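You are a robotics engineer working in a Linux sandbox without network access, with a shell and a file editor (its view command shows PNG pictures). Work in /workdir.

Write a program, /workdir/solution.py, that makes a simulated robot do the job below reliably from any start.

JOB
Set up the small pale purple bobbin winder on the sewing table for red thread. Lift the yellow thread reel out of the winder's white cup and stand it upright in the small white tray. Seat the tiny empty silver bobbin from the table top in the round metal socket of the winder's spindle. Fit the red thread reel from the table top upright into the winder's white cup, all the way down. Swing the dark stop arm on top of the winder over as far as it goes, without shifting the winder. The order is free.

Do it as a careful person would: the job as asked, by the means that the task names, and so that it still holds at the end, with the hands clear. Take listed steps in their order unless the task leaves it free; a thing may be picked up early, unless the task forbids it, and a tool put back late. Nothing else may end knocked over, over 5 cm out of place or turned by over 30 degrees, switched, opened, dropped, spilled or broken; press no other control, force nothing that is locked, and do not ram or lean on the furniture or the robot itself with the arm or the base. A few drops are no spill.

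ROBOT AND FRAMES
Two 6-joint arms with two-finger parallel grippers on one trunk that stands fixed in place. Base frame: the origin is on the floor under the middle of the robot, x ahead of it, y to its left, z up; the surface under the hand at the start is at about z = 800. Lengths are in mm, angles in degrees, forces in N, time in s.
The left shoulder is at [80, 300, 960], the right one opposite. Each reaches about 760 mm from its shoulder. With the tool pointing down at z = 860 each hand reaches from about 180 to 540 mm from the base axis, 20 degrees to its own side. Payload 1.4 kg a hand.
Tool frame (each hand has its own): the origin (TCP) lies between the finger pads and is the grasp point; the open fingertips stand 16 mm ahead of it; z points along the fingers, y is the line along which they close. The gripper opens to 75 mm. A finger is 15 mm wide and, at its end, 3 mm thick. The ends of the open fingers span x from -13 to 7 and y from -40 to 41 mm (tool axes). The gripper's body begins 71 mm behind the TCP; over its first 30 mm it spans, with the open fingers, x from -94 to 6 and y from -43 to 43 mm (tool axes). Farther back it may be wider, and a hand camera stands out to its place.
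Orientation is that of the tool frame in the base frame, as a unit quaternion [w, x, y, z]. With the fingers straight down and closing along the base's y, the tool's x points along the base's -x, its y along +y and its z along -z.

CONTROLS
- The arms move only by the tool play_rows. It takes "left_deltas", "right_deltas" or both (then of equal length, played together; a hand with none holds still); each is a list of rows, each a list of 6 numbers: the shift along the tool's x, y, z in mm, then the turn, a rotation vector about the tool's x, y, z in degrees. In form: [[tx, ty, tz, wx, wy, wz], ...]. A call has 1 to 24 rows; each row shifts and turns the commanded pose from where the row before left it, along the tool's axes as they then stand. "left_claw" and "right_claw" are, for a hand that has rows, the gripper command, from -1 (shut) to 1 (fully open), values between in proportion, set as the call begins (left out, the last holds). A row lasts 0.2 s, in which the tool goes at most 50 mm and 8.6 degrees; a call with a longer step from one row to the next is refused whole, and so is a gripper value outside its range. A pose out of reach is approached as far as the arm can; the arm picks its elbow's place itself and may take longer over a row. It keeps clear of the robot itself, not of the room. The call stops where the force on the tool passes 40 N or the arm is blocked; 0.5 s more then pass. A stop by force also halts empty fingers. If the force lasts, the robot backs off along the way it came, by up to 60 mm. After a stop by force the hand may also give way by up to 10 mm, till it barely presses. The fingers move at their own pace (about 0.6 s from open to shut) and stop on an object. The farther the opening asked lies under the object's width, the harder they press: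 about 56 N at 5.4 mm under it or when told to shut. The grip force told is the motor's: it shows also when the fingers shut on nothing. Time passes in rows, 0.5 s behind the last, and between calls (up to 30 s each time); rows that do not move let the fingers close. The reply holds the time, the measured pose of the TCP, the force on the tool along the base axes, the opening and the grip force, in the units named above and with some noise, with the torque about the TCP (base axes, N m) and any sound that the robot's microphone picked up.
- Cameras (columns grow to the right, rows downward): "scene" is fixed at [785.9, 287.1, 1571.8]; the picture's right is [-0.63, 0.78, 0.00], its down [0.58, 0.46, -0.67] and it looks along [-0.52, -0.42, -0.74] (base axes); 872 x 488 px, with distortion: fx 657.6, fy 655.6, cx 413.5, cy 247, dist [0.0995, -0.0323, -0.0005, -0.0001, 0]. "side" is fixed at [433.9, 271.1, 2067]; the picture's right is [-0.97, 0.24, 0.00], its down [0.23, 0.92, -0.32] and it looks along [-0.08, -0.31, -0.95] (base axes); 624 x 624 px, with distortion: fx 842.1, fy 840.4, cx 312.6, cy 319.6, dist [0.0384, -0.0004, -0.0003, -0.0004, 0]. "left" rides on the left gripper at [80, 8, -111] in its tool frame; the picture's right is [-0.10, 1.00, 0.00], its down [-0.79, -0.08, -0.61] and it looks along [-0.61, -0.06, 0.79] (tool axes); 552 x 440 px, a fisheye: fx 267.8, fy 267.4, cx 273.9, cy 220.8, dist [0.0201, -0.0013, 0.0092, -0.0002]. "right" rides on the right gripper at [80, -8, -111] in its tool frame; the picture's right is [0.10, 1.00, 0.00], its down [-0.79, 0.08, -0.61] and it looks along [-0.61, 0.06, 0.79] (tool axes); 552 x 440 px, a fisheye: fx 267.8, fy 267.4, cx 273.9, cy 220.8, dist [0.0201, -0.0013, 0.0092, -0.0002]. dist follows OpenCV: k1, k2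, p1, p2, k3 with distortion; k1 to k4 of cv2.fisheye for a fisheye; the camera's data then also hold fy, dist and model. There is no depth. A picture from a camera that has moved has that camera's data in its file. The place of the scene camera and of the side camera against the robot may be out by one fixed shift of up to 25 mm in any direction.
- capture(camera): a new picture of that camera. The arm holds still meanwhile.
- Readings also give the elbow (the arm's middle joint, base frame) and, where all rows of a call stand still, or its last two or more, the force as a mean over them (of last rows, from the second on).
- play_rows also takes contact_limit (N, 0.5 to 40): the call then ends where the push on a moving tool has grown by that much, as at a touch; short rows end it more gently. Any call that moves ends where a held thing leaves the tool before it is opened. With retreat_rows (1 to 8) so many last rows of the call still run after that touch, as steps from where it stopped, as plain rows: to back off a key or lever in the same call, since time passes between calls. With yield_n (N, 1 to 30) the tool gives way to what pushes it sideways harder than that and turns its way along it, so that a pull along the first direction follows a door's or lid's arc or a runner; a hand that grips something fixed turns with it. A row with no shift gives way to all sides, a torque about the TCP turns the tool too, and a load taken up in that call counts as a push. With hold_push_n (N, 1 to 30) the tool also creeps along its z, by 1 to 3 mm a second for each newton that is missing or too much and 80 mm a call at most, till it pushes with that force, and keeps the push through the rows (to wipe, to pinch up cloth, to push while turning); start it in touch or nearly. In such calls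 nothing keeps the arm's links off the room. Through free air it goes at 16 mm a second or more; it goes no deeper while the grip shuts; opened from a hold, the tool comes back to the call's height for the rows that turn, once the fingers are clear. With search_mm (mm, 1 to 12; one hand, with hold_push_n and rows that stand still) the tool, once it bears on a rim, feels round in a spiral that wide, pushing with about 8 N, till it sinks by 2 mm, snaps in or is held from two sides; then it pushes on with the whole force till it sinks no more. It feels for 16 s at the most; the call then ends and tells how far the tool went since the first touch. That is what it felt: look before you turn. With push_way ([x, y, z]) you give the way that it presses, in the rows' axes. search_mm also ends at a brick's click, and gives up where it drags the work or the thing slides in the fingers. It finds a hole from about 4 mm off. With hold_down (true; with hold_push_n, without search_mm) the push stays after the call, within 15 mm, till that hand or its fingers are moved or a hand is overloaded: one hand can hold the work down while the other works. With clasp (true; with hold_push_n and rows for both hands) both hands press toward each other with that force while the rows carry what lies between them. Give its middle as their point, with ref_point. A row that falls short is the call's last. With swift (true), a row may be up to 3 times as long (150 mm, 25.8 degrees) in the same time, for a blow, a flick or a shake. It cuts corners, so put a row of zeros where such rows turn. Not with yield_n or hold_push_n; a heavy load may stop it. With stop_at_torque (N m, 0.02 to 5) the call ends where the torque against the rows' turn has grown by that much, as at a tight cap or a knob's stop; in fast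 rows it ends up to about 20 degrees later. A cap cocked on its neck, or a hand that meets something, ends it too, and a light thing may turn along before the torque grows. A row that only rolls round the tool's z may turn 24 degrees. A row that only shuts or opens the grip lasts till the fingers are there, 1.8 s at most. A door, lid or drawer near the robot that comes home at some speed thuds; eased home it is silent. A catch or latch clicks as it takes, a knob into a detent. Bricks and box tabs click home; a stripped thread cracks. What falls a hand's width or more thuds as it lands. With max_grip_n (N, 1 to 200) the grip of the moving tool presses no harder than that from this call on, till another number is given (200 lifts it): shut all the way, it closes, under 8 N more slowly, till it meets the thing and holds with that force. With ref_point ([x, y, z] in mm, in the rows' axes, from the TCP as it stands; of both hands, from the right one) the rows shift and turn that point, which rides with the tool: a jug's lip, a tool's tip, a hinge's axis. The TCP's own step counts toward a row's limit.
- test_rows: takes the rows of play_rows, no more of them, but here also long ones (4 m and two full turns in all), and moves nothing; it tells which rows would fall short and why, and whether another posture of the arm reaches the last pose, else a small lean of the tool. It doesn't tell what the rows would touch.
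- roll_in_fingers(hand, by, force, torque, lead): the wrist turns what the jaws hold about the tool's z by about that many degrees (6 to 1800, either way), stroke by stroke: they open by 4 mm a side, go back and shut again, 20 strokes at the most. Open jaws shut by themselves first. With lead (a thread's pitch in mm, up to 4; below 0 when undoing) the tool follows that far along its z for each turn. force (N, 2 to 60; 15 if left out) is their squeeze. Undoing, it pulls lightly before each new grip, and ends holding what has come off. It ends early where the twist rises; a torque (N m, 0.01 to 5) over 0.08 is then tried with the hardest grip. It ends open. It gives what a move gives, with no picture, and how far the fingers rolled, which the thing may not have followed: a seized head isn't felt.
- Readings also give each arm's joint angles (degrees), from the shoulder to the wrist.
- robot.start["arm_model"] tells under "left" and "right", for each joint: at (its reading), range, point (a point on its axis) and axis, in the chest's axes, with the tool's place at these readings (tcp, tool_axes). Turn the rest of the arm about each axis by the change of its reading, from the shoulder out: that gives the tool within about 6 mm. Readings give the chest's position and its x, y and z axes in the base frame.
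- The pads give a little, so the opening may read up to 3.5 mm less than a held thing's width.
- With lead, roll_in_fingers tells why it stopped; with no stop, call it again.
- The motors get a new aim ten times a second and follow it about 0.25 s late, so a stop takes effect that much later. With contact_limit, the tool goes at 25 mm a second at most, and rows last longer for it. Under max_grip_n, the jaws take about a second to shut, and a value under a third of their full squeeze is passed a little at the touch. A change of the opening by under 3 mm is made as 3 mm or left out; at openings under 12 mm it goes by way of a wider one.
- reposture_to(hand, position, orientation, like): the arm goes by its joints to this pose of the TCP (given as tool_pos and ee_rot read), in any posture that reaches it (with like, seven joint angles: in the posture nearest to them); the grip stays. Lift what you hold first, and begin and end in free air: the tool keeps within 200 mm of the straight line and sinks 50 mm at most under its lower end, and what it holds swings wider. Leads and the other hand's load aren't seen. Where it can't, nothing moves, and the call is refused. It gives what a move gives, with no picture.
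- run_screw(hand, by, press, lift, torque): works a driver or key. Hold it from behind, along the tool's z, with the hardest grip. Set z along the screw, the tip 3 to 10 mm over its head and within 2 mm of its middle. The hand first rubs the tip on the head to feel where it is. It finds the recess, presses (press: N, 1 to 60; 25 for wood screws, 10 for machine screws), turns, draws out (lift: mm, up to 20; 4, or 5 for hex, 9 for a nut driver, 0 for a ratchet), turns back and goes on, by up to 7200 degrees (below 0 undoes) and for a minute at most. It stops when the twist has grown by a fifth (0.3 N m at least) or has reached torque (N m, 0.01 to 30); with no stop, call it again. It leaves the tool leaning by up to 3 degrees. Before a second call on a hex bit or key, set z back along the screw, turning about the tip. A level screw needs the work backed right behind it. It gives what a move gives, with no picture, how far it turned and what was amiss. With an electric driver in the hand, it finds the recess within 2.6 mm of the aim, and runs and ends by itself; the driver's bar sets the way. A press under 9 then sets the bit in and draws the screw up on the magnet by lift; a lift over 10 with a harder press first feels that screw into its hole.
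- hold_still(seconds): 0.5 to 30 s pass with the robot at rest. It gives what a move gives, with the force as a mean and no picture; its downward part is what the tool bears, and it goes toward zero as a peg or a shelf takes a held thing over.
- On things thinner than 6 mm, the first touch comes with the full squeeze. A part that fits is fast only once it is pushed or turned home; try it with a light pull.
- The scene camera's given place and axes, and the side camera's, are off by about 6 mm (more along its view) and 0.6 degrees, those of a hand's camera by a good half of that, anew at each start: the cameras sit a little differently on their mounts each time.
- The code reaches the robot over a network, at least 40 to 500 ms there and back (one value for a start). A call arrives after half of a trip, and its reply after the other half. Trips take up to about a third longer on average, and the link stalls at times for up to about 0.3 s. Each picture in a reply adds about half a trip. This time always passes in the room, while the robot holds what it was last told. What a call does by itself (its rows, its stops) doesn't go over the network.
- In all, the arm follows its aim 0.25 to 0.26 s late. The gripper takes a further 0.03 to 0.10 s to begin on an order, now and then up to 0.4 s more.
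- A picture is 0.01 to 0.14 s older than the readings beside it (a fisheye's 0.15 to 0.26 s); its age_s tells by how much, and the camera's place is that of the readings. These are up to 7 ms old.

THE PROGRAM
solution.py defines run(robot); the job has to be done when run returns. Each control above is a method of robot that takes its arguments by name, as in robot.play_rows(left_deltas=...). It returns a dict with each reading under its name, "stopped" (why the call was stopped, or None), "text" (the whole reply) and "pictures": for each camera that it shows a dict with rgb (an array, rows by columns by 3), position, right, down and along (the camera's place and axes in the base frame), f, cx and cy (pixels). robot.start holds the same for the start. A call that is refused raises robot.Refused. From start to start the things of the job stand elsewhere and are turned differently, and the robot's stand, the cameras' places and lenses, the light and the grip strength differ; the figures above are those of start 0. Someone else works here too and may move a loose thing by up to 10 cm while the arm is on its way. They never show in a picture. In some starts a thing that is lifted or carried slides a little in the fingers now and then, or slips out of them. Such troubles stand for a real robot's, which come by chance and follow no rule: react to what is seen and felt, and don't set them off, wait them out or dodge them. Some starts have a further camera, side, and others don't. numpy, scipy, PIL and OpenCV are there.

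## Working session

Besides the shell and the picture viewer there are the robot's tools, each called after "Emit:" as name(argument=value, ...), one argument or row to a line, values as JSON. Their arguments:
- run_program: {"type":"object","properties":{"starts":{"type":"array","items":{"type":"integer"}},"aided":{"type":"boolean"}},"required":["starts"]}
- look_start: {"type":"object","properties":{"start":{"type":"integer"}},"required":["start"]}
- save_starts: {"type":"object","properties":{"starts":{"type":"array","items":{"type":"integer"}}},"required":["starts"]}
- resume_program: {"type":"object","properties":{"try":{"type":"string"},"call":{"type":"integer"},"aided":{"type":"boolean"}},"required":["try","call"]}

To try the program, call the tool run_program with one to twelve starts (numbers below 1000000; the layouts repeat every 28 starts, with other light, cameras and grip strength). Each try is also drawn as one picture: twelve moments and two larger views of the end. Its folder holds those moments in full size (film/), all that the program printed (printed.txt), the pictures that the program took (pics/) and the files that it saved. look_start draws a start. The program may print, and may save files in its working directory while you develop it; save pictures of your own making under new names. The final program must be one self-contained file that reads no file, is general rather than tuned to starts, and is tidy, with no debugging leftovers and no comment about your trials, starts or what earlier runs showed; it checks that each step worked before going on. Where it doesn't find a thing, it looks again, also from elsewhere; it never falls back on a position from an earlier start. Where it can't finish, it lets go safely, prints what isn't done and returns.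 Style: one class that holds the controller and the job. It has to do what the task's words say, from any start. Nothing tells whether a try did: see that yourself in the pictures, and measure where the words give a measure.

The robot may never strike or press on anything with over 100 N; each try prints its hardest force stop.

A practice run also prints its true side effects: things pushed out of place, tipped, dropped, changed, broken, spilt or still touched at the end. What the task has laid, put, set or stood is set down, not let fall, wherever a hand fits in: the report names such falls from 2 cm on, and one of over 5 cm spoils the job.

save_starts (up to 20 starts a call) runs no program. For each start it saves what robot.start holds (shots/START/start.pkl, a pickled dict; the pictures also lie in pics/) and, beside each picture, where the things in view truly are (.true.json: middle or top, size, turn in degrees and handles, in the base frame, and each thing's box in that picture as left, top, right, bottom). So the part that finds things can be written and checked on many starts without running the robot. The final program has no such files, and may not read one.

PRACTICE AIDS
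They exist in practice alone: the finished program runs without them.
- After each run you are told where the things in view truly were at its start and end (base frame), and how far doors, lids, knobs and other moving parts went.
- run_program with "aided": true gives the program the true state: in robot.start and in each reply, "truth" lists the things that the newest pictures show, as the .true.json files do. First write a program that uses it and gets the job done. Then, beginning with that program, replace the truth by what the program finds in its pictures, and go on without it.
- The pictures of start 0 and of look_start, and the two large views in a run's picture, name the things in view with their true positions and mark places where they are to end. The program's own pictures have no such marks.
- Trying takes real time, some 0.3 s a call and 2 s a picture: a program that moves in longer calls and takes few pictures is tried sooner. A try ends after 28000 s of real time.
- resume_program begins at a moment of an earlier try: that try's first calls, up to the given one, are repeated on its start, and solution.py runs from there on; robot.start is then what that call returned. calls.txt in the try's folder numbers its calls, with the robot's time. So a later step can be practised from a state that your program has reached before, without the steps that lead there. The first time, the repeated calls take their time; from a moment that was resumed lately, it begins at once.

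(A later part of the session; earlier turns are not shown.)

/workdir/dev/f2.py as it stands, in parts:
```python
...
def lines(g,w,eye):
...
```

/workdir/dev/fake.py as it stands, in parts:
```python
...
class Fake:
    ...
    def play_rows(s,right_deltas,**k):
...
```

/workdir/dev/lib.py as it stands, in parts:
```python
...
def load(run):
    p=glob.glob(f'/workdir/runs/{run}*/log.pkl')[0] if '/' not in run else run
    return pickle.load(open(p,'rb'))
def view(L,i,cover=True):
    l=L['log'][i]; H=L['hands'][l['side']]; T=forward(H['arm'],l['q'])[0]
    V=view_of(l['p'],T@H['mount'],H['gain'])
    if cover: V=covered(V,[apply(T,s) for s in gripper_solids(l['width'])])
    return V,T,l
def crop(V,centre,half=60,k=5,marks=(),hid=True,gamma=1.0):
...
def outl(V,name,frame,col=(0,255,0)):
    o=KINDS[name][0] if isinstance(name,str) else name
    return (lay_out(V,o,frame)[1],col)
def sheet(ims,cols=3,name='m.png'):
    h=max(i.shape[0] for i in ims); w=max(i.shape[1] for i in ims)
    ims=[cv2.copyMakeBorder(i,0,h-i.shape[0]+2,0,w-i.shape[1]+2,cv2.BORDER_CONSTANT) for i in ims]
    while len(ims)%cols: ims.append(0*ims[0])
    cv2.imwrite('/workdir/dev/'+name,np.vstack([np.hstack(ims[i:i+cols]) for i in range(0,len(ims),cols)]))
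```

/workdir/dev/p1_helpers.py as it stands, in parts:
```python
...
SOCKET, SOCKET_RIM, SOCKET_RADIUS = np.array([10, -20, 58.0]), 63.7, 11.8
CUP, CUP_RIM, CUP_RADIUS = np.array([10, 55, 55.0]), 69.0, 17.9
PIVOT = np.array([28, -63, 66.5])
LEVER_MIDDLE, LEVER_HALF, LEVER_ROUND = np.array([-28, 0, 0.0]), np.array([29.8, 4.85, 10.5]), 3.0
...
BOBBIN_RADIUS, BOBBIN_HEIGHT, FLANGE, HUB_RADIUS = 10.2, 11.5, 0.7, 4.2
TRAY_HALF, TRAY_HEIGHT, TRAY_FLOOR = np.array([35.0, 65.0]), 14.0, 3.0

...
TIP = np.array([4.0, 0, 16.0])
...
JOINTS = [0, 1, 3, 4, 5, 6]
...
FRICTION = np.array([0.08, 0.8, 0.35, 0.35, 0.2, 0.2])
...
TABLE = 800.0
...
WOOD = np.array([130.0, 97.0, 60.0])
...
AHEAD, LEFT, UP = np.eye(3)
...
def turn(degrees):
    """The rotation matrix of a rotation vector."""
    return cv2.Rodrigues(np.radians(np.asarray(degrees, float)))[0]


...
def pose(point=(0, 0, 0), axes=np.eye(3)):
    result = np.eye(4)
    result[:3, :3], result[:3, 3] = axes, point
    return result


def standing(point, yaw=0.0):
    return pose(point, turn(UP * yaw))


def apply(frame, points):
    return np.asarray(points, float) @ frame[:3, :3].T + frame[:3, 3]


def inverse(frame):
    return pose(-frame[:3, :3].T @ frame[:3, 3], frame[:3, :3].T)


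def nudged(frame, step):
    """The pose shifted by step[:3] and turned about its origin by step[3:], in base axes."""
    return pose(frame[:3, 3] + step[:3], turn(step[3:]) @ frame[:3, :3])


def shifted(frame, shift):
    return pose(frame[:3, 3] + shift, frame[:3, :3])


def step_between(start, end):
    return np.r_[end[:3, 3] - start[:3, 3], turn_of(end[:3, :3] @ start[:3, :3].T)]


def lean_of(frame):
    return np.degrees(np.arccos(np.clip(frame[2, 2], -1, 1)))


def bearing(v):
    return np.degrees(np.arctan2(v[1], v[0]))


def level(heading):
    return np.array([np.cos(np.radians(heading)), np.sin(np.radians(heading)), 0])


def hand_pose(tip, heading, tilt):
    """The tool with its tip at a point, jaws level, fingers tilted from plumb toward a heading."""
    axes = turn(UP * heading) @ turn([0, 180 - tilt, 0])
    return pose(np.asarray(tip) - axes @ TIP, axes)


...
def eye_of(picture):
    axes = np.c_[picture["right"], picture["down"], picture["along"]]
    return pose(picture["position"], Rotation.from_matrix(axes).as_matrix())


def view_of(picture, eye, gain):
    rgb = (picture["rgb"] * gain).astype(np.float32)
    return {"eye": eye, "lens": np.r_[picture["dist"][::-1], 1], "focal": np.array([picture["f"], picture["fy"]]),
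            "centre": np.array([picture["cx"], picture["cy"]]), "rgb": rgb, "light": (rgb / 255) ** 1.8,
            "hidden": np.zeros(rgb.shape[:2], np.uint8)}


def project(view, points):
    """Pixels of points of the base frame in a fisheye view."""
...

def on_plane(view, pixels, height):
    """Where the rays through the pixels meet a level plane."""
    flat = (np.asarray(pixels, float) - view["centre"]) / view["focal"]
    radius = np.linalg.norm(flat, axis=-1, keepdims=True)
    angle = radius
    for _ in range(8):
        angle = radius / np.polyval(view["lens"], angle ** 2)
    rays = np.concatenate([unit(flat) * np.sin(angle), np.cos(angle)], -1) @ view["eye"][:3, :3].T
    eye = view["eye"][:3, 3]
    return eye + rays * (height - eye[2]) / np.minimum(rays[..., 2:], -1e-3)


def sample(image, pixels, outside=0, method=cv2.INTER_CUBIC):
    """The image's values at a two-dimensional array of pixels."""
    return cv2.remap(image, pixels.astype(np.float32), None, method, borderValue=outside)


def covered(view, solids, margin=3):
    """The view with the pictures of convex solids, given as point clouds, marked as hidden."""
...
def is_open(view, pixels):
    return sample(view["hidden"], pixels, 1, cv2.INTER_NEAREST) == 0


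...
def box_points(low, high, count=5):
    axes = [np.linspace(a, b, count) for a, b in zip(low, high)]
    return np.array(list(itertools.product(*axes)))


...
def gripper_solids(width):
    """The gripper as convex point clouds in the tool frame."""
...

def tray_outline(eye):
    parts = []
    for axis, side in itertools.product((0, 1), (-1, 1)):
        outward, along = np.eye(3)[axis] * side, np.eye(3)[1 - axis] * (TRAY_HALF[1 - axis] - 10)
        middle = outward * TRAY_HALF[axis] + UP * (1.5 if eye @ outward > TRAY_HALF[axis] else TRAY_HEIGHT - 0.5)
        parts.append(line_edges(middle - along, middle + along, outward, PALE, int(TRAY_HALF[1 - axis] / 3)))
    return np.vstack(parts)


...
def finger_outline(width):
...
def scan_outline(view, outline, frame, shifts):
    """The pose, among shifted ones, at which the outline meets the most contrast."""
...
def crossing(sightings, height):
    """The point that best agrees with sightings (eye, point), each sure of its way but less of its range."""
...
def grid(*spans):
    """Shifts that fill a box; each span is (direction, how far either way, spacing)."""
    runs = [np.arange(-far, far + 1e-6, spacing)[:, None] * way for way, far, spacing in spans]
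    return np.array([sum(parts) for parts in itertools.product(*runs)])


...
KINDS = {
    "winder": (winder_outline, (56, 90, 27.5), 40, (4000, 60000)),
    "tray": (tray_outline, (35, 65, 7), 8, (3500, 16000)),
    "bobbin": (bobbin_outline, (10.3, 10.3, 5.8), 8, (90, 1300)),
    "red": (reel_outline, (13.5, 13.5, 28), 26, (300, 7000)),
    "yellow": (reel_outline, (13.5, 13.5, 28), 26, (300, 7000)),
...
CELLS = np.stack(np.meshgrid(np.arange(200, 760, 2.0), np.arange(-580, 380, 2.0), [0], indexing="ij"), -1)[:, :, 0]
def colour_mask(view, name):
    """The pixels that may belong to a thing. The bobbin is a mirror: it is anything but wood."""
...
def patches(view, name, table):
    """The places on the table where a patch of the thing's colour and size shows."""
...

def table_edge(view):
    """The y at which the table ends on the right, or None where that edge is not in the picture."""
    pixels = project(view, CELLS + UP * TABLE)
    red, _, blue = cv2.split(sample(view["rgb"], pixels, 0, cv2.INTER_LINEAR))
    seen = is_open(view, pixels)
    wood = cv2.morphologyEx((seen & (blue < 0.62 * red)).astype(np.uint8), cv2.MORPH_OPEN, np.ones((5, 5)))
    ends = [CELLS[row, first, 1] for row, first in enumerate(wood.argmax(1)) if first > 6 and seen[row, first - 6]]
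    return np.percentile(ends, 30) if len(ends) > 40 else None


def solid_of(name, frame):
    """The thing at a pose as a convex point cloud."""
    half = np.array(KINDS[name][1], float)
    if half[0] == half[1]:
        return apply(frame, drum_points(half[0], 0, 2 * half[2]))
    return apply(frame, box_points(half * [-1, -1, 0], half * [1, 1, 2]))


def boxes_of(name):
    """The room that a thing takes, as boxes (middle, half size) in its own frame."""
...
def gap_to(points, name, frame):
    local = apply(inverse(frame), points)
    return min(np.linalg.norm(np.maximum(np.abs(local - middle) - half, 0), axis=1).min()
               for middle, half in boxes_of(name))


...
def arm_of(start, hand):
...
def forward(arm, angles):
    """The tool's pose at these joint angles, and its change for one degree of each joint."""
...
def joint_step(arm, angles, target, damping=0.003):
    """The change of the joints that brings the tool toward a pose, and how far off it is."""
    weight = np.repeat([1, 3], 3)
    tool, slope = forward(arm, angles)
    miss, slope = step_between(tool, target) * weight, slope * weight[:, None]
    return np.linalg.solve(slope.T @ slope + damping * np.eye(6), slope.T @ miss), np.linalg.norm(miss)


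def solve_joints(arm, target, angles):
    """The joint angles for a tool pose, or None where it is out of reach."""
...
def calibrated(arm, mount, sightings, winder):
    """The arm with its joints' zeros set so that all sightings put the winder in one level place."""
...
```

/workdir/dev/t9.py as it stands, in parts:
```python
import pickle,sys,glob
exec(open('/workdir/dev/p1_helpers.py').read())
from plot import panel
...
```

View /workdir/dev/m.png

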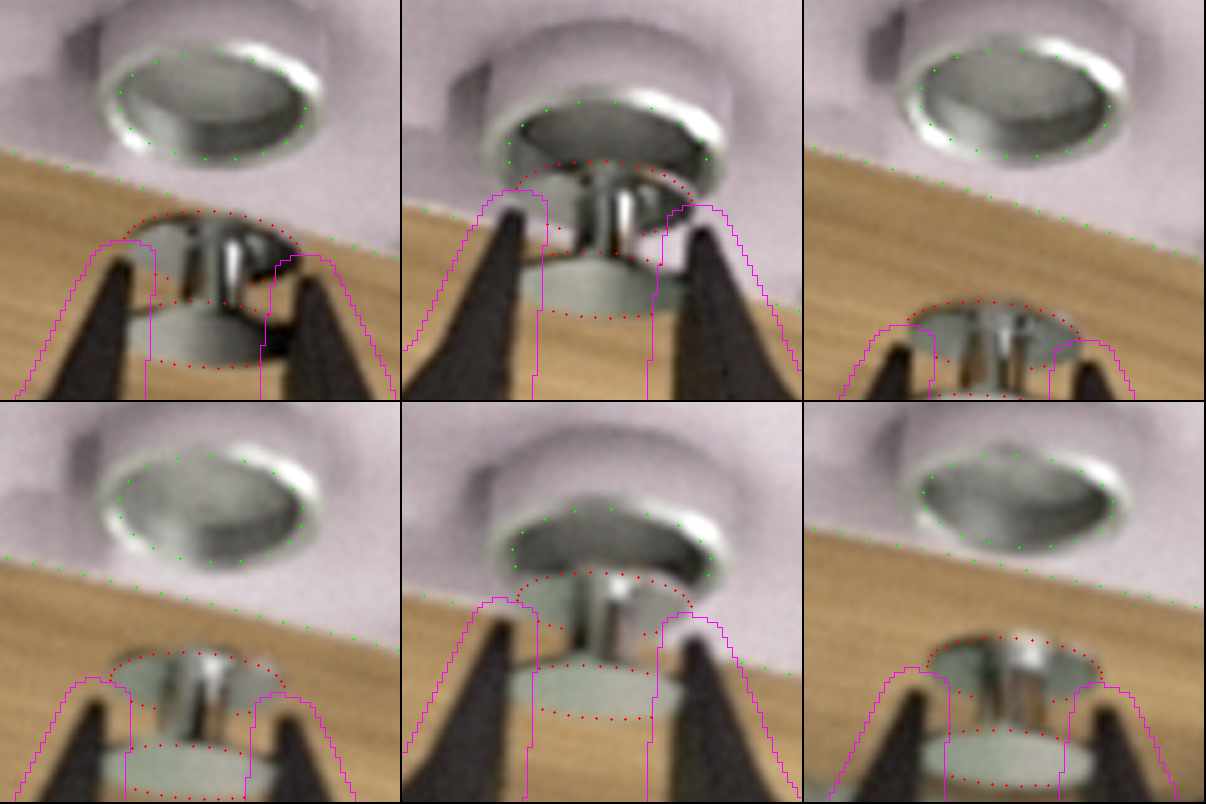

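```bash
cd /workdir/dev
cat > u7.py <<'EOF'
exec(open('lib.py').read())
def room(views):
    wood=other=np.zeros(CELLS.shape[:2],bool)
    for V in views:
        px=project(V,CELLS+UP*TABLE); red,_,blue=cv2.split(sample(V['rgb'],px,0,cv2.INTER_LINEAR)); seen=is_open(V,px)
        w=cv2.morphologyEx((seen&(blue<.62*red)).astype(np.uint8),cv2.MORPH_OPEN,np.ones((5,5)))>0
        wood=wood|w; other=other|(seen&~w)
    return wood,other
ims=[]
for run in ('012_start0','012_start8','007_start1','007_start14'):
    L=load(run); vs=[view(L,i)[0] for i in range(1,6)]
    P=L['log'][6]['places'] if 'places' in L['log'][6] else {}
    vs=[covered(V,[solid_of(n,f) for n,f in P.items()],6) for V in vs]
    wood,other=room(vs)
    im=np.zeros(wood.shape+(3,),np.uint8); im[other]=(0,0,200); im[wood]=(60,120,160)
    for y in range(-500,400,100): im[::4,int((y+580)/2)]=(0,255,255)
    for x in range(300,760,100): im[int((x-200)/2),::4]=(0,255,255)
    ims.append(im)
sheet(ims,2)
EOF
python u7.py
```

```text
(no output)
```

View /workdir/dev/m.png

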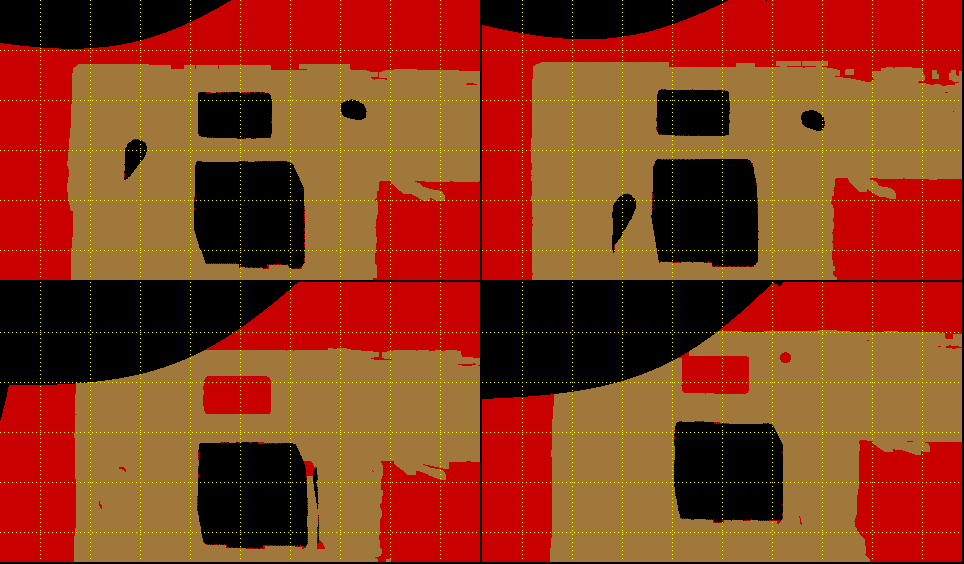

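```bash
cd /workdir/dev; cp p1_helpers.py p1_old.py; cp p2_job.py p2_old.py; python - <<'EOF'
s=open('p1_helpers.py').read()
a=s.index('def on_plane('); b=s.index('def sample(')
s=s[:a]+s[b:]
a=s.index('def table_edge('); b=s.index('def solid_of(')
s=s[:a]+'''def table_map(views):
    """The y of the table's right edge, and for each cell how far off the nearest large fixture is
    and how far the bare top reaches round it."""
    wood, other = np.zeros((2, *CELLS.shape[:2]), np.uint8)
    for view in views:
        pixels = project(view, CELLS + UP * TABLE)
        red, _, blue = cv2.split(sample(view["rgb"], pixels, 0, cv2.INTER_LINEAR))
        seen = is_open(view, pixels).astype(np.uint8)
        wood |= cv2.morphologyEx(seen & (blue < 0.62 * red), cv2.MORPH_OPEN, np.ones((5, 5)))
        other |= seen
    top = cv2.fillConvexPoly(np.zeros_like(wood), cv2.convexHull(cv2.findNonZero(wood)), 1)
    fixtures = cv2.morphologyEx(top & other & (1 - wood), cv2.MORPH_OPEN, np.ones((25, 25)))
    return (CELLS[0, np.argmax(wood.sum(0) > 40), 1],
            *(2 * cv2.distanceTransform(free, cv2.DIST_L2, 5) for free in (1 - fixtures, wood)))


def cell_values(cells, points):
    rows, columns = np.clip((points - CELLS[0, 0])[..., :2] / 2, 0, np.array(cells.shape) - 1).astype(int).T
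    return cells[rows, columns]


'''+s[b:]
s=s.replace('TRAY_HALF, TRAY_HEIGHT, TRAY_FLOOR = np.array([35.0, 65.0]), 14.0, 3.0','TRAY_HALF, TRAY_HEIGHT, TRAY_FLOOR = np.array([35.0, 65.0]), 14.0, 4.0')
s=s.replace('''def tray_outline(eye):''','''def lever_at(winder, angle):
    return winder @ standing(PIVOT, -angle)


def tray_outline(eye):''')
open('p1_helpers.py','w').write(s)
EOF
cat > p2_job.py <<'EOF'


# ---------------------------------------------------------------- the job

# Places to look from: reach and heading from the shoulder, height over the table, tilt.
LOOKOUTS = [(300, 0, 160, 15), (380, 15, 185, 15), (420, 27, 185, 15), (440, 42, 185, 15), (480, 22, 140, 38),
            (300, 40, 160, 15), (380, 50, 150, 30), (520, 48, 150, 30), (480, -5, 150, 25), (260, -8, 150, 10)]
CARRYING_HEIGHT, REACH = 135.0, 660.0
# How far the hand may pass the table's edge toward the wall; how far a fixture may overhang its foot.
WALL_GAP, OVERHANG = 15.0, 30.0
LEAST_SHARE = {"winder": 0.6, "tray": 0.65, "bobbin": 0.6, "red": 0.42, "yellow": 0.42}

# How each thing is carried. Taking it: its width, the tip's height over its underside, the opening
# that goes round it, and the heights at which the hand looks on the way down. Setting it in its
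# holder: the place there, the height that it comes from, how far its far edge dips, how far out
# it starts, how exactly it is lined up, and the step (outward, down) by which it is pressed home.
REEL = dict(width=27.0, tip=30.0, opening=52.0, rises=(45,), dip=0.0, press=(0, 3))
LOADS = {
    "bobbin": SimpleNamespace(width=20.5, tip=6.3, opening=36.0, rises=(45, 18), holder="winder", seat=SOCKET,
                              hover=11.0, dip=8.0, lead=-1.0, across=0.6, press=(2.5, 1)),
    "yellow": SimpleNamespace(**REEL, holder="tray", seat=UP * TRAY_FLOOR, hover=8.0, lead=2.0, across=3.0),
    "red": SimpleNamespace(**REEL, holder="winder", seat=CUP, hover=19.0, lead=1.2, across=1.0),
}
STEPS = {"bobbin": "the empty bobbin is not seated in the spindle's socket",
         "yellow": "the yellow reel is not standing in the tray",
         "red": "the red reel is not down in the cup",
         "lever": "the stop arm is not swung over"}


class Job:
    def __init__(self, robot):
        self.robot, self.reading = robot, robot.start
        self.hands = {side: self.new_hand(side) for side in ("right", "left")}
        self.hand = self.hands["right"]
        self.held = self.grip = None
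        self.wall = self.room = self.bare = None
        self.lever_stop = None

    def new_hand(self, side):
        """All that is known of an arm: as told by the robot, and as it proves to be."""
        arm = arm_of(self.reading, side)
        mount = inverse(self.told_pose(side)) @ eye_of(self.reading["pictures"][side])
        return SimpleNamespace(side=side, told=arm, arm=arm, mount=mount, gain=None, aim=arm["rest"],
                               sag=np.zeros(6), friction=FRICTION, places={})

    @property
    def places(self):
        """The poses of the things, as the working hand has measured them."""
        return self.hand.places

    # ------------------------------------------------------------ readings

    def told_pose(self, side):
        w, x, y, z = self.reading[side + "_ee_rot"]
        return pose(self.reading[side + "_tool_pos"], Rotation.from_quat([x, y, z, w]).as_matrix())

    def angles(self):
        rounded = np.array(self.reading[self.hand.side + "_joint angles"])[JOINTS]
        return rounded + joint_step(self.hand.told, rounded, self.told_pose(self.hand.side), damping=0.05)[0]

    def tool(self):
        return forward(self.hand.arm, self.angles())[0]

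    def width(self):
        return self.reading[self.hand.side + "_width"]

    # ------------------------------------------------------------ moving

    def play(self, aims, rest=1, **options):
        """Leads the arm's aim through these joint angles and waits some rows. False if stopped."""
        hand, rows = self.hand, []
        frame = forward(hand.told, hand.aim)[0]
        for hand.aim in aims:
            step = step_between(frame, forward(hand.told, hand.aim)[0])
            count = int(max(np.linalg.norm(step[:3]) / 48, np.linalg.norm(step[3:]) / 8.4)) + 1
            for _ in range(count):
                rows.append((step.reshape(2, 3) @ frame[:3, :3] / count).ravel().tolist())
                frame = nudged(frame, step / count)
        rows += [[0.0] * 6] * rest
        for first in range(0, len(rows), 24):
            self.reading = self.robot.play_rows(**{hand.side + "_deltas": rows[first:first + 24]}, **options)
            if self.reading["stopped"]:
                hand.aim = self.angles()
                return False
        return True

    def follow(self, path, learn=True):
        """Moves through joint angles, aiming beyond each by the joint's sag and friction.

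        In free air, what is missing at the end teaches both.
        """
        hand, path = self.hand, np.vstack([self.angles(), path])
        steps = np.diff(path, axis=0)
        ways = np.clip(steps / 0.1, -1, 1)
        aims = path[1:] + hand.sag + ways * hand.friction
        if not self.play([aims[0] - steps[0], *aims] if len(aims) > 1 else aims):
            return False
        if learn:
            missing = np.clip(path[-1] - self.angles(), -0.6, 0.6)
            hand.sag = hand.sag + 0.35 * missing
            hand.friction = np.clip(hand.friction + 0.2 * missing * ways[-1], 0, 1.5)
        return True

    def glide(self, *targets, pace=30.0, learn=True):
        """Moves in straight lines through tool poses, so many mm a row."""
        path, frame = [self.angles()], self.tool()
        for target in targets:
            step = step_between(frame, target)
            count = int(max(np.linalg.norm(step[:3]) / pace, np.linalg.norm(step[3:]) / 5)) + 1
            for share in np.linspace(0, 1, count + 1)[1:]:
                angles = solve_joints(self.hand.arm, nudged(frame, share * step), path[-1])
                if angles is not None:
                    path.append(angles)
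            if angles is None:
                return False
            frame = target
        return self.follow(path[1:], learn)

    def joints_for(self, shift, joints):
        """The change of a few joints that shifts the tool; friction keeps the others still."""
        change = np.zeros(6)
        change[joints] = np.linalg.lstsq(forward(self.hand.arm, self.angles())[1][:3, joints], shift, rcond=None)[0]
        return change

    def lower(self, depth):
        """Sinks by the shoulder alone, which keeps the hand true to its line."""
        return self.follow([self.angles() + self.joints_for(-UP * depth, [1])], learn=False)

    def press(self, shift):
        """Shifts the aim further, whether or not the hand has followed it so far."""
        return self.play([self.hand.aim + self.joints_for(shift, [0, 1, 2])])

    def rise(self, height):
        return self.glide(shifted(self.tool(), UP * height), pace=8)

    def settle(self, target, across=1.5, upright=2.0):
        """Brings the tool to a pose, correcting till it is within so many mm across and in height."""
        for _ in range(14):
            miss = step_between(self.tool(), target)
            if np.linalg.norm(miss[:3]) > 5 or np.linalg.norm(miss[3:]) > 2:
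                moved = self.glide(target, pace=8)
            elif np.hypot(*miss[:2]) > across or abs(miss[2]) > upright:
                moved = self.follow([self.angles() + self.joints_for(miss[:3] * [1, 1, abs(miss[2]) > upright], [0, 1, 3])])
            else:
                return True
            if not moved:
                break
        return False

    def outward(self, point):
        """The heading from the shoulder to a point."""
        return bearing(point - self.hand.arm["points"][0])

    def can_reach(self, target):
        seed = np.array([self.outward(target[:3, 3]), 40, 70, 40, 90, 0])
        return solve_joints(self.hand.arm, target, seed) is not None

    def overhead(self, frame):
        """The pose above this one at carrying height, drawn back as far as the arm's reach demands."""
        tip = apply(frame, TIP)
        high = shifted(frame, UP * max(0, TABLE + CARRYING_HEIGHT - tip[2]))
        drawn_back = (shifted(high, -back * level(self.outward(tip))) for back in range(0, 200, 10))
        return next((target for target in drawn_back if self.can_reach(target)), frame)

    def travel(self, target):
        """Goes to a pose, over the top of all that stands on the table unless it is close by."""
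        if np.hypot(*step_between(self.tool(), target)[:2]) < 15:
            return self.glide(target, pace=15)
        return self.glide(self.overhead(self.tool()), self.overhead(target), target)

    def go_to_lookout(self, reach, heading, height, tilt):
        shoulder = self.hand.arm["points"][0]
        heading *= -np.sign(shoulder[1])
        target = hand_pose([*shoulder[:2], TABLE + height] + reach * level(heading), heading, tilt)
        return (self.room is None or self.clearance(target, 75) > 10) and self.travel(target)

    def set_jaws(self, opening):
        self.play([], rest=4, **{self.hand.side + "_claw": float(np.clip(opening / 38 - 1, -1, 1))})

    def change_to(self, side):
        """Draws the working hand back to its own side and goes on with the other."""
        self.go_to_lookout(*LOOKOUTS[-1])
        self.hand = self.hands[side]

    # ------------------------------------------------------------ seeing

    def picture(self):
        self.play([], rest=1)
        return self.robot.capture(camera=self.hand.side)["pictures"][self.hand.side]

    def look(self):
        picture, tool = self.picture(), self.tool()
        view = view_of(picture, tool @ self.hand.mount, self.hand.gain)
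        return covered(view, [apply(tool, solid) for solid in gripper_solids(self.width())])

    def adjust_camera(self):
        """Balances the colours on the table, and finds the camera's true place from the fingers."""
        hand, picture = self.hand, self.picture()
        view = view_of(picture, self.tool() @ hand.mount, 1.0)
        below = apply(self.tool(), TIP) * [1, 1, 0] + box_points((0, -90, TABLE), (120, 90, TABLE), 12)
        gain = WOOD / np.median(sample(view["rgb"], project(view, below)[None])[0], axis=0)
        view, rows = view_of(picture, hand.mount, gain), finger_outline(self.width())
        start = scan_outline(view, lambda eye: rows, np.eye(4), grid((AHEAD, 8, 1), (LEFT, 8, 1), (UP, 8, 2)))
        fingers, share, _ = fit_outline(view, lambda eye: rows, start, (5, 5, 5, 0.4, 0.4, 0.4), expected=np.eye(4))
        if share > 0.6:
            hand.mount, hand.gain = inverse(fingers) @ hand.mount, gain
        return share > 0.6

    def calibrate(self):
        """Learns the arm's true joint zeros from views of the winder, and takes stock of the table."""
        hand, views, sightings = self.hand, [], []
        for lookout in LOOKOUTS:
            if self.go_to_lookout(*lookout) and (hand.gain is not None or self.adjust_camera()):
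                views.append((self.angles(), self.look()))
                frame = spot_winder(views[-1][1])
                if frame is not None:
                    sightings.append((self.angles(), inverse(views[-1][1]["eye"]) @ frame))
            if len(sightings) >= 4 and len(views) >= 5:
                break
        if len(sightings) < 3:
            return False
        seen = forward(hand.told, sightings[-1][0])[0] @ hand.mount @ sightings[-1][1]
        guess = standing([*seen[:2, 3], TABLE], bearing(seen[:3, 0]))
        hand.arm, self.places["winder"] = calibrated(hand.told, hand.mount, sightings, guess)
        views = [{**view, "eye": forward(hand.arm, angles)[0] @ hand.mount} for angles, view in views]
        for name in ("yellow", "tray", "red", "bobbin"):
            if any(self.spot(view, name) for view in views):
                nearest = sorted(views, key=lambda view: np.linalg.norm((view["eye"] - self.places[name])[:3, 3]))
                any(self.spot(view, name) for view in nearest)
        if self.room is None:
            self.wall, self.room, self.bare = table_map([self.without(view, self.places) for view in views])
        return True

    def without(self, view, names):
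        """The view with these things hidden, and what the hand holds."""
        solids = [apply(self.places[name], box_points(middle - half, middle + half))
                  for name in names for middle, half in boxes_of(name)]
        return covered(view, solids + ([solid_of(self.held, self.tool() @ self.grip)] if self.held else []), margin=4)

    def outline_of(self, name, frame):
        """A thing's outline, less what is sunk in the socket or the cup."""
        outline, depth = KINDS[name][0], -1
        if name in LOADS and "winder" in self.places:
            local = apply(inverse(self.places["winder"]), frame[:3, 3])
            for middle, rim in ((SOCKET, SOCKET_RIM), (CUP, CUP_RIM)):
                if np.hypot(*(local - middle)[:2]) < 10:
                    depth = rim - local[2]
        return lambda eye: (rows := outline(eye))[rows[:, 2] > depth]

    def spot(self, view, name):
        """Seeks a thing in the whole picture, and notes its place."""
        if name == "winder":
            frame = spot_winder(self.without(view, []))
            if frame is not None:
                self.places[name] = frame
            return frame is not None
        on_table = self.without(view, [other for other in self.places if other != name and (other != "tray" or name == "bobbin")])
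        far, yaws = (24, range(-90, 90, 10)) if name == "tray" else (14, [0])
        guesses = [(on_table, standing(point, yaw), far) for point in patches(on_table, name, TABLE) for yaw in yaws
                   if min(np.hypot(*(point - hand.arm["points"][0])[:2]) for hand in self.hands.values()) < REACH]
        if name in ("red", "yellow"):
            guesses.append((view, standing(apply(self.places["winder"], CUP)), 4))
        fits = [(None, 0, 0)]
        for where, guess, far in guesses:
            outline = self.outline_of(name, guess)
            start = scan_outline(where, outline, guess, grid((AHEAD, far, 2), (LEFT, far, 2)))
            fit = fit_outline(where, outline, start, (20, 20, 0.5, 0.1, 0.1, 10 if name == "tray" else 0.01))
            if fit[1] > LEAST_SHARE[name] and fit[2] >= 30 and shows_colour(where, name, fit[0]):
                fits.append(fit)
        frame = max(fits, key=lambda fit: fit[1] * fit[2])[0]
        if frame is not None:
            self.places[name] = standing(frame[:3, 3], bearing(frame[:3, 0]))
        return frame is not None

    def find(self, name):
        """Looks for a thing from where the hand is, then from one lookout after the other."""
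        noted = self.places.pop(name, None)
        if self.spot(self.look(), name) or any(
                self.go_to_lookout(*lookout) and self.spot(self.look(), name) for lookout in LOOKOUTS):
            return True
        if name == "winder":
            self.places[name] = noted
        return False

    def track(self, view, name, far=10):
        """Measures a thing anew near its noted place. False if it is not there."""
        noted, view = self.places[name], self.without(view, [])
        outline = self.outline_of(name, noted)
        spread = {"winder": (10, 10, 3, 1, 1, 3), "tray": (10, 10, 1, 0.3, 0.3, 3)}.get(name, (20, 20, 20, 0.1, 0.1, 0.01))
        start = scan_outline(view, outline, noted, grid((AHEAD, far, 1), (LEFT, far, 1)))
        frame, share, count = fit_outline(view, outline, start, spread, expected=noted)
        if share < LEAST_SHARE[name] or count < 20 or not shows_colour(view, name, frame):
            return False
        self.places[name] = frame
        return True

    def still_held(self):
        return self.width() > LOADS[self.held].width - 6

    def track_held(self, view, far):
        """Measures how the held thing sits in the fingers, which keep it in their middle."""
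        tool, outline = self.tool(), KINDS[self.held][0]
        hand = standing(apply(tool, TIP), bearing(np.cross(tool[:3, 1], UP)))
        view, noted = {**view, "eye": inverse(hand) @ view["eye"]}, inverse(hand) @ tool @ self.grip
        start = scan_outline(view, outline, noted, grid((UP, far, 0.5)))
        frame, share, count = fit_outline(view, outline, start, (0.7, 0.01, 3, 0.01, 1, 0.01), (3, 2, 1.5), noted)
        if share > 0.5 and count > 15:
            self.grip = inverse(tool) @ hand @ frame

    def lever_angle(self, view):
        """How far the stop arm is swung. None if it is not made out."""
        winder = self.places["winder"]
        fits = [fit_outline(view, lever_outline, lever_at(winder, angle), (0.2, 0.2, 0.2, 0.01, 0.01, 10))
                for angle in range(0, 40, 4)]
        frame, share, count = max(fits, key=lambda fit: fit[1] * fit[2])
        return -bearing((inverse(winder) @ frame)[:3, 0]) if share > 0.55 and count > 20 else None

    # ------------------------------------------------------------ planning

    def home_of(self, name):
        """Where the middle of a thing's underside is to end."""
        return apply(self.places[LOADS[name].holder], LOADS[name].seat)

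    def grasp_pose(self, name, point, heading, tilt):
        return hand_pose(point + UP * LOADS[name].tip - 1.5 * level(heading), heading, tilt)

    def clearance(self, tool, opening, but=None):
        """The least gap between the hand and the table, the wall, the fixtures and the things."""
        camera = self.hand.mount[:3, 3] + box_points((-18,) * 3, (18,) * 3, 3)
        points = apply(tool, np.vstack(gripper_solids(opening) + [camera]))
        gaps = [gap_to(points, name, frame) for name, frame in self.places.items() if name != but]
        return min(*gaps, apply(tool, camera)[:, 2].min() - TABLE, points[:, 1].min() - self.wall + WALL_GAP,
                   cell_values(self.room, points).min() - OVERHANG)

    def heading_for(self, name, point, tilt, gap):
        """The heading, as near to straight out as can be, on which the hand gets at a point."""
        for swing in (0, 8, -8, 16, -16, 25, -25, 35, -35, 50, -50):
            heading = self.outward(point) + swing
            tool = self.grasp_pose(name, point, heading, tilt)
            if self.clearance(tool, LOADS[name].opening, name) > gap and all(
                    self.can_reach(shifted(tool, UP * rise)) for rise in (0, 45)):
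                return heading
        return None

    def plan(self, name, start, goal, dip=0.0):
        """The tilt, and the headings for taking a thing and setting it down. None if there are none."""
        for gap, tilt in itertools.product((12, 6, 2), (38, 44, 32, 50, 26, 57)):
            taking = self.heading_for(name, start, tilt, gap)
            setting = None if taking is None else self.heading_for(name, goal, tilt - dip, min(gap, 3))
            if setting is not None:
                return tilt, taking, setting
        return None

    def free_spots(self, name, near):
        """Places on the bare table that are well clear of all else, the nearest first."""
        spots = CELLS[::10, ::10].reshape(-1, 3) + UP * TABLE
        spots = spots[(cell_values(self.bare, spots) > 40) & (cell_values(self.room, spots) > 90)]
        spots = spots[np.linalg.norm(spots - self.hands["right"].arm["points"][0], axis=1) < 540]
        return (spot for spot in spots[np.argsort(np.linalg.norm(spots - near, axis=1))]
                if all(gap_to(spot[None], other, frame) > 60 for other, frame in self.places.items() if other != name))

    # ------------------------------------------------------------ handling

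    def pick(self, name, heading, tilt):
        """Takes a thing, measuring it again at each stage of the way down."""
        load, height, sightings = LOADS[name], self.places[name][2, 3], []

        def above(rise):
            return shifted(self.grasp_pose(name, self.places[name][:3, 3], heading, tilt), UP * rise)

        self.set_jaws(load.opening)
        self.travel(above(load.rises[0]))
        for rise in (*load.rises, 0, 0):
            there = self.settle(above(rise), *((2, 3) if rise else (1.2, 0.9)))
            view = self.look()
            if not there or not self.track(view, name, 8 if sightings else 24):
                del self.places[name]
                return False
            sightings.append((view["eye"][:3, 3], self.places[name][:3, 3]))
            self.places[name] = standing(crossing(sightings, height))
        self.set_jaws(0)
        if abs(self.width() - load.width) > 5:
            self.set_jaws(load.opening)
            return False
        self.held, self.grip = name, inverse(self.tool()) @ standing(self.places.pop(name)[:3, 3], heading)
        self.grip[1, 3] = 0
        self.rise(25)
        self.track_held(self.look(), 4)
        return self.still_held()

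    def holding_pose(self, point, heading, dip=0.0):
        """The tool pose that has the held thing's underside at a point."""
        return pose(point, turn(UP * heading) @ turn(LEFT * dip)) @ inverse(self.grip)

    def release(self):
        """Takes the push off the held thing, lets go of it and lifts the hand clear."""
        load = LOADS[self.held]
        self.places[self.held], self.held = standing((self.tool() @ self.grip)[:3, 3]), None
        self.follow([self.angles()], learn=False)
        self.set_jaws(load.width + 10)
        self.rise(load.rises[0])

    def put(self, name, heading):
        """Lowers the held thing into its holder and lets go once it is down.

        The bobbin goes in with its far edge first, and is slid outward till the socket's wall stops it.
        """
        load = LOADS[name]

        def above(rise):
            return self.holding_pose(self.home_of(name) + UP * rise + load.lead * level(heading), heading, load.dip)

        def measure(far):
            view = self.look()
            if far:
                self.track_held(view, far)
            return self.still_held() and self.track(view, load.holder, 12)

        for _ in range(4):
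            self.travel(above(load.hover + 22))
            if not measure(8):
                return False
            for _ in range(4):
                self.settle(above(load.hover), load.across, 1.5)
                if not measure(0):
                    return False
                if np.hypot(*step_between(self.tool(), above(load.hover))[:2]) < load.across + 0.2:
                    break
            self.lower(load.hover + 2)
            for _ in range(4):
                if not measure(0):
                    return False
                if (self.tool() @ self.grip)[2, 3] < self.home_of(name)[2] + 3.2:
                    self.release()
                    return True
                self.press(load.press[0] * level(heading) - load.press[1] * UP)
        return False

    def set_down(self, point, heading):
        """Stands the held thing on the table."""
        self.travel(self.holding_pose(point + UP * 30, heading))
        self.track_held(self.look(), 8)
        self.settle(self.holding_pose(point + UP * 8, heading), 3, 2)
        self.lower(16)
        self.release()

    def free_hand(self):
        """Stands what the hand may still hold on the nearest free spot."""
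        if self.held and self.still_held():
            frame = self.tool() @ self.grip
            tilt = 180 - lean_of(self.holding_pose(frame[:3, 3], 0))
            self.rise(25)
            for spot in self.free_spots(self.held, frame[:3, 3]):
                heading = self.heading_for(self.held, spot, tilt, 6)
                if heading is not None:
                    self.set_down(spot, heading)
                    return
        self.held = None

    def move_out(self, name):
        """Brings a thing to the open table, with the working hand."""
        if not (name in self.places or self.find(name)):
            return False
        start = self.places[name][:3, 3]
        for spot in itertools.islice(self.free_spots(name, start), 12):
            plan = self.plan(name, start, spot)
            if plan is not None:
                if self.pick(name, plan[1], plan[0]):
                    self.set_down(spot, plan[2])
                self.held = None
                return True
        return False

    def fetch(self, name):
        """Has the left hand bring a thing to where the right hand gets at it."""
        self.change_to("left")
        if "winder" in self.places or self.calibrate():
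            self.move_out(name)
        self.places.pop(name, None)
        self.change_to("right")
        del self.places[name]

    def carry(self, name):
        """Brings a thing to its holder."""
        load = LOADS[name]
        if not all(thing in self.places or self.find(thing) for thing in (load.holder, name)):
            return
        plan = self.plan(name, self.places[name][:3, 3], self.home_of(name), load.dip)
        if plan is None:
            self.fetch(name)
        elif not (self.pick(name, plan[1], plan[0]) and self.put(name, plan[2])):
            self.free_hand()

    def swing_lever(self):
        """Pushes the stop arm over with the shut fingers, in steps that shrink, till it gives no more."""
        heading = bearing(self.places["winder"][:3, 0]) - 12
        way = level(heading + 90)

        def beside(angle, rise):
            return hand_pose(apply(lever_at(self.places["winder"], angle), (-54, -22, rise - 1.5)), heading, 36)

        def measure():
            view = self.look()
            return self.lever_angle(view) if self.track(view, "winder", 12) else None

        self.set_jaws(0)
        self.travel(beside(0, 45))
        angle = measure()
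        if angle is None:
            return
        self.settle(beside(angle, 0))
        self.glide(shifted(self.tool(), 6 * way), pace=4, learn=False)
        for _ in range(16):
            before, angle = angle, measure()
            if angle is None:
                break
            if angle > 18 and angle < before + 0.5:
                self.lever_stop = angle
                break
            self.press(way * np.clip(0.7 * (23 - angle), 2.5, 8))
        self.glide(shifted(self.tool(), -8 * way), pace=4, learn=False)
        self.rise(45)

    # ------------------------------------------------------------ checking

    def is_home(self, name):
        """Whether a thing's noted place is in its holder."""
        load = LOADS[name]
        if name not in self.places or load.holder not in self.places:
            return False
        off = np.abs(apply(inverse(self.places[load.holder]), self.places[name][:3, 3]) - load.seat)
        return (off < {"bobbin": (3, 3, 2.5), "red": (6, 6, 5), "yellow": (*TRAY_HALF - 10, 6)}[name]).all()

    def inspect(self, step):
        """Takes a close look at the result of a step."""
        holder = "winder" if step == "lever" else LOADS[step].holder
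        for _ in range(2):
            if holder not in self.places and not self.find(holder):
                return False
            point = apply(self.places[holder], PIVOT + LEVER_MIDDLE) if step == "lever" else self.home_of(step)
            self.travel(self.overhead(hand_pose(point, self.outward(point), 36)))
            view = self.look()
            if self.track(view, holder, 12):
                break
            self.find(holder)
        else:
            return False
        if step == "lever":
            angle = self.lever_angle(view)
            return angle is not None and self.lever_stop is not None and angle > self.lever_stop - 2
        self.places[step] = standing(self.home_of(step))
        if not self.track(view, step, 12 if step == "yellow" else 0):
            del self.places[step]
        return self.is_home(step)

    def work(self):
        """Does the steps, checking each, and then all once more. Gives those that are left."""
        left = list(STEPS)
        for _ in range(3):
            for step in list(left):
                for _ in range(3):
                    if step == "lever":
                        self.swing_lever()
                    elif step != "red" or "yellow" not in left:
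                        self.carry(step)
                    if (step == "lever" or self.is_home(step)) and self.inspect(step):
                        left.remove(step)
                        break
            left = [step for step in STEPS if step in left or not self.inspect(step)]
            if not left:
                break
        return left

    def run(self):
        left = list(STEPS)
        try:
            if self.calibrate():
                left = self.work()
            else:
                print("The winder was not found.")
            self.go_to_lookout(*LOOKOUTS[0])
        except self.robot.Refused as refusal:
            print("A move was refused:", refusal)
            self.free_hand()
        for step in left:
            print("Not done:", STEPS[step])
EOF
python - <<'EOF'
s=open('p1_helpers.py').read()
s=s.replace('''def table_map(views):''','''def shows_colour(view, name, frame):
    """Whether the thread of a reel at this pose has that reel's colour. Other things always pass."""
    if name not in ("red", "yellow"):
        return True
    pixels = project(view, apply(frame, np.linspace(UP * 22, UP * 40, 10)))[None]
    return sample(colour_mask(view, name).astype(np.uint8), pixels, 0, cv2.INTER_NEAREST).mean() > 0.4


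def spot_winder(view):
    """The winder's pose, sought in the whole picture without trusting the camera's place."""
    shifts = grid((AHEAD, 32, 4), (LEFT, 32, 4), (UP, 16, 8))
    for point, yaw in itertools.product(patches(view, "winder", TABLE), sorted(range(-180, 180, 10), key=abs)):
        start = scan_outline(view, winder_outline, standing(point, yaw), shifts)
        frame, share, count = fit_outline(view, winder_outline, start, (20, 20, 20, 5, 5, 10), (10, 8, 5, 3, 2, 1.5))
        if share > 0.75 and count > 120:
            return frame
    return None


def table_map(views):''')
open('p1_helpers.py','w').write(s)
EOF
cat > tail.py <<'EOF'


def run(robot):
    Job(robot).run()
EOF
cat > shim.py <<'EOF'


import pickle, time, traceback
np.set_printoptions(precision=1, suppress=True, linewidth=200)
LAST = [None]; _fit = fit_outline
def fit_outline(*a, **k):
    r = _fit(*a, **k); LAST[0] = (round(float(r[1]), 2), r[2]); return r
class Spy:
    def __init__(s, robot):
        s.r = robot; s.start = robot.start; s.Refused = robot.Refused; s.job = None; s.calls = []; s.n = 0
    def __getattr__(s, k):
        f = getattr(s.r, k)
        def g(**kw):
            r = f(**kw); s.n += 1
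            if k == 'play_rows' and r['stopped']: s.job.say('STOPPED', r['stopped'], force=True)
            if k == 'play_rows' and 'heard' in r['text'].lower() + str(r.keys()): s.job.say('SOUND', [l for l in r['text'].split('\n') if 'heard' in l.lower()])
            s.last = r
            return r
        return g
def traced(name, force=False):
    def f(s, *a, **k):
        s.say('>', name, *[x for x in a if isinstance(x, (str, float, int))]); r = getattr(Job, name)(s, *a, **k)
        s.say('<', name, *[x for x in a if isinstance(x, str)], r, force=force and r is False); return r
    return f
class Dev(Job):
    def __init__(s, robot):
        spy = Spy(robot); spy.job = s; s.log = []; s.moves = []; s.lines = []; s.truth = None
        super().__init__(spy)
    def say(s, *a, force=False):
        line = ' '.join(str(np.round(x, 2)) if isinstance(x, (float, np.floating)) else str(x) for x in a)
        s.lines.append(f"[{s.robot.n} v{len(s.log) - 1} t{s.reading['t']:.0f}] " + line)
        if force: print(s.lines[-1])
    def picture(s):
        p = super().picture(); s.truth = s.robot.last.get('truth')
        s.log.append(dict(p=dict(p), side=s.hand.side, q=s.angles(), tool=s.tool(), mount=s.hand.mount, gain=s.hand.gain, width=s.width(), truth=s.truth,
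                          places=dict(s.places), held=s.held, grip=s.grip, n=s.robot.n, force=s.reading[s.hand.side + '_force']))
        return p
    def follow(s, path, learn=True):
        q0 = s.angles(); tr = np.c_[s.hand.sag, s.hand.friction]; a0 = s.hand.aim
        ok = super().follow(path, learn)
        s.moves.append(dict(q0=q0, path=np.array(path), q=s.angles(), aim=s.hand.aim, aim0=a0, trail=tr, learn=learn, side=s.hand.side, force=s.reading[s.hand.side + '_force'], n=s.robot.n))
        return ok
    def settle(s, target, *a, **k):
        n = len(s.moves); ok = super().settle(target, *a, **k)
        if not ok or len(s.moves) - n > 5: s.say('settle', len(s.moves) - n, step_between(target, s.tool()), ok)
        return ok
    def true(s, name):
        T = s.truth or []; cup = [t for t in T if t['name'] == 'winder reel cup' and 'top' in t]
        if cup: s.origin = np.array(cup[0]['top']) - CUP
        me = apply(inverse(s.places[LOADS[name].holder]), (s.tool() @ s.grip if s.held == name else s.places[name])[:3, 3]) - LOADS[name].seat
        c = [t for t in T if t['name'] == {'bobbin': 'empty bobbin'}.get(name, 'thread reel') and 'centre' in t]
        if not c or not hasattr(s, 'origin') or name == 'yellow': return f'me {me}'
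        t = min(c, key=lambda t: np.linalg.norm(t['centre'][:2] - s.origin[:2] - LOADS[name].seat[:2] - me[:2]))
        return f"me {me} true {np.r_[t['centre'][:2], t['foot_top_z'][0]] - s.origin - LOADS[name].seat} tilt {t['tilt']}"
    def track(s, view, name, *a):
        old = s.places[name]; ok = super().track(view, name, *a)
        s.say('track', name, ok, s.places[name][:3, 3], step_between(old, s.places[name])[:3], s.fit, s.true(s.held) if s.held else '')
        return ok
    def track_held(s, view, far):
        old = s.grip; super().track_held(view, far); T = s.tool(); a = inverse(T @ old) @ T @ s.grip
        s.say('held', s.held, 'w', s.width(), step_between(np.eye(4), a)[[0, 2, 4]], s.fit, 'tip', apply(inverse(s.grip), TIP))
    def spot(s, view, name):
        ok = super().spot(view, name); s.say('spot', name, ok, s.places[name][:3, 3] if ok else ''); return ok
    def plan(s, name, *a):
        r = super().plan(name, *a); s.say('plan', name, s.hand.side, np.array(r) if r else None); return r
    def lever_angle(s, view):
        a = super().lever_angle(view)
        t = [t for t in s.truth or [] if 'stop arm' in t['name']]
        s.say('lever', a, apply(inverse(s.places['winder']), apply(s.tool(), TIP)), s.reading[s.hand.side + '_force'], {k: v for k, v in t[0].items() if 'turn' in k or k in ('at', 'value', 'joint')} if t else '')
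        return a
    def calibrate(s):
        r = super().calibrate(); s.say('cal', r, s.hand.told['rest'] - s.hand.arm['rest'], s.wall); return r
    pick = traced('pick', True); put = traced('put', True); inspect = traced('inspect', True); find = traced('find', True); fetch = traced('fetch')
    free_hand = traced('free_hand'); set_down = traced('set_down'); swing_lever = traced('swing_lever'); release = traced('release')
    @property
    def fit(s): return LAST[0]
    def save(s):
        pickle.dump(dict(log=s.log, moves=s.moves, hands={k: vars(h) for k, h in s.hands.items()}, room=s.room, wall=s.wall, bare=s.bare), open('log.pkl', 'wb'))
        open('say.txt', 'w').write('\n'.join(s.lines) + '\n')
def run(robot):
    j = Dev(robot)
    try: j.run()
    finally: j.save()
EOF
cat > mk.sh <<'EOF'
#!/bin/sh
cd /workdir/dev; cat p1_helpers.py p2_job.py ${1:-shim.py} $2 > ../solution.py; python -m pyflakes ../solution.py 2>/dev/null | grep -v "imported but unused"; python -c "import ast;ast.parse(open('/workdir/solution.py').read())"
EOF
chmod +x mk.sh; ./mk.sh
cat > u8.py <<'EOF'
exec(open('lib.py').read())
import time
L=load('012_start0'); l=L['log'][12]
print([t for t in l['truth'] if 'stop arm' in t['name']])
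S=pickle.load(open('/workdir/shots/0/start.pkl','rb'))
class R: start=S
j=Job(R); j.hand.arm=L['hands']['right']['arm']; j.hand.places.update(L['log'][6]['places'])
vs=[view(L,i)[0] for i in range(1,6)]
j.wall,j.room,j.bare=table_map([j.without(v,j.places) for v in vs]); print(j.wall)
for i in (2,3,4,5,11,12): print(i,j.lever_angle(view(L,i)[0]))
for n in ('yellow','red','tray','bobbin'): print(n,[j.spot(v,n) and j.places[n][:3,3].round() for v in vs])
t=time.time(); print(j.plan('bobbin',j.places['bobbin'][:3,3],j.home_of('bobbin'),8),time.time()-t)
print(list(itertools.islice(j.free_spots('bobbin',np.array([562,32,800])),5)))
sheet([cv2.applyColorMap(np.clip(m,0,255).astype(np.uint8),cv2.COLORMAP_JET) for m in (j.room,j.bare*2)],2)
EOF
python u8.py
```

```text
[{'name': 'bobbin winder stop arm', 'centre': [580.0, -153.0, 867.0], 'handles': [[560.0, -153.0, 870.0]], 'moves': 'turns', 'axis': [0.0, 0.0, -1.0], 'pivot': [608.0, -153.0, 860.0], 'now': 0.0, 'shut_open': [0.0, 25.0]}]
-444.0
2 0.047750057369272
3 0.6044549985779318
4 0.17989220704581563
5 0.3979238598857058
11 None
12 0.2978189886463467
yellow [False, False, array([595., -39., 855.]), array([595., -39., 855.]), array([599., -39., 855.])]
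red [array([ 498., -311.,  800.]), array([ 499., -308.,  800.]), array([ 499., -307.,  800.]), False, False]
tray [array([ 426., -116.,  799.]), False, array([ 425., -113.,  799.]), array([ 425., -113.,  800.]), False]
bobbin [array([413., 108., 800.]), array([413., 114., 800.]), array([414., 118., 800.]), array([415., 118., 800.]), array([417., 121., 800.])]
(38, np.float64(49.68579454679918), np.float64(19.094916978009703)) 0.006875276565551758
[array([460.,  40., 800.]), array([460.,  20., 800.]), array([440.,  40., 800.]), array([440.,  20., 800.]), array([440.,  60., 800.])]
```

```bash
cd /workdir/dev; sed -i "s/if 'turn' in k or k in ('at', 'value', 'joint')/if k == 'now'/" shim.py; ./mk.sh; cat >> u8.py <<'EOF'
ims=[cv2.applyColorMap(np.clip(m,0,255).astype(np.uint8),cv2.COLORMAP_JET) for m in (j.room,j.bare*2)]
for i in (11,12):
    V=view(L,i)[0]; W=L['log'][i+1]['places']['winder']; F=lever_at(W,0)
    f,sh,c=fit_outline(V,lever_outline,F,(0.2, 0.2, 0.2, 0.01, 0.01, 10)); print(sh,c,step_between(F,f))
    ims.append(crop(V,apply(F,LEVER_MIDDLE),60,4,[outl(V,lever_outline,f)],gamma=.7))
sheet(ims,2)
EOF
python u8.py | tail -2
```

```text
0.5714285714285714 40 [0.08 0.24 0.03 0.   0.   0.19]
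0.5857142857142857 41 [ 0.07  0.18 -0.05  0.    0.    0.23]
```

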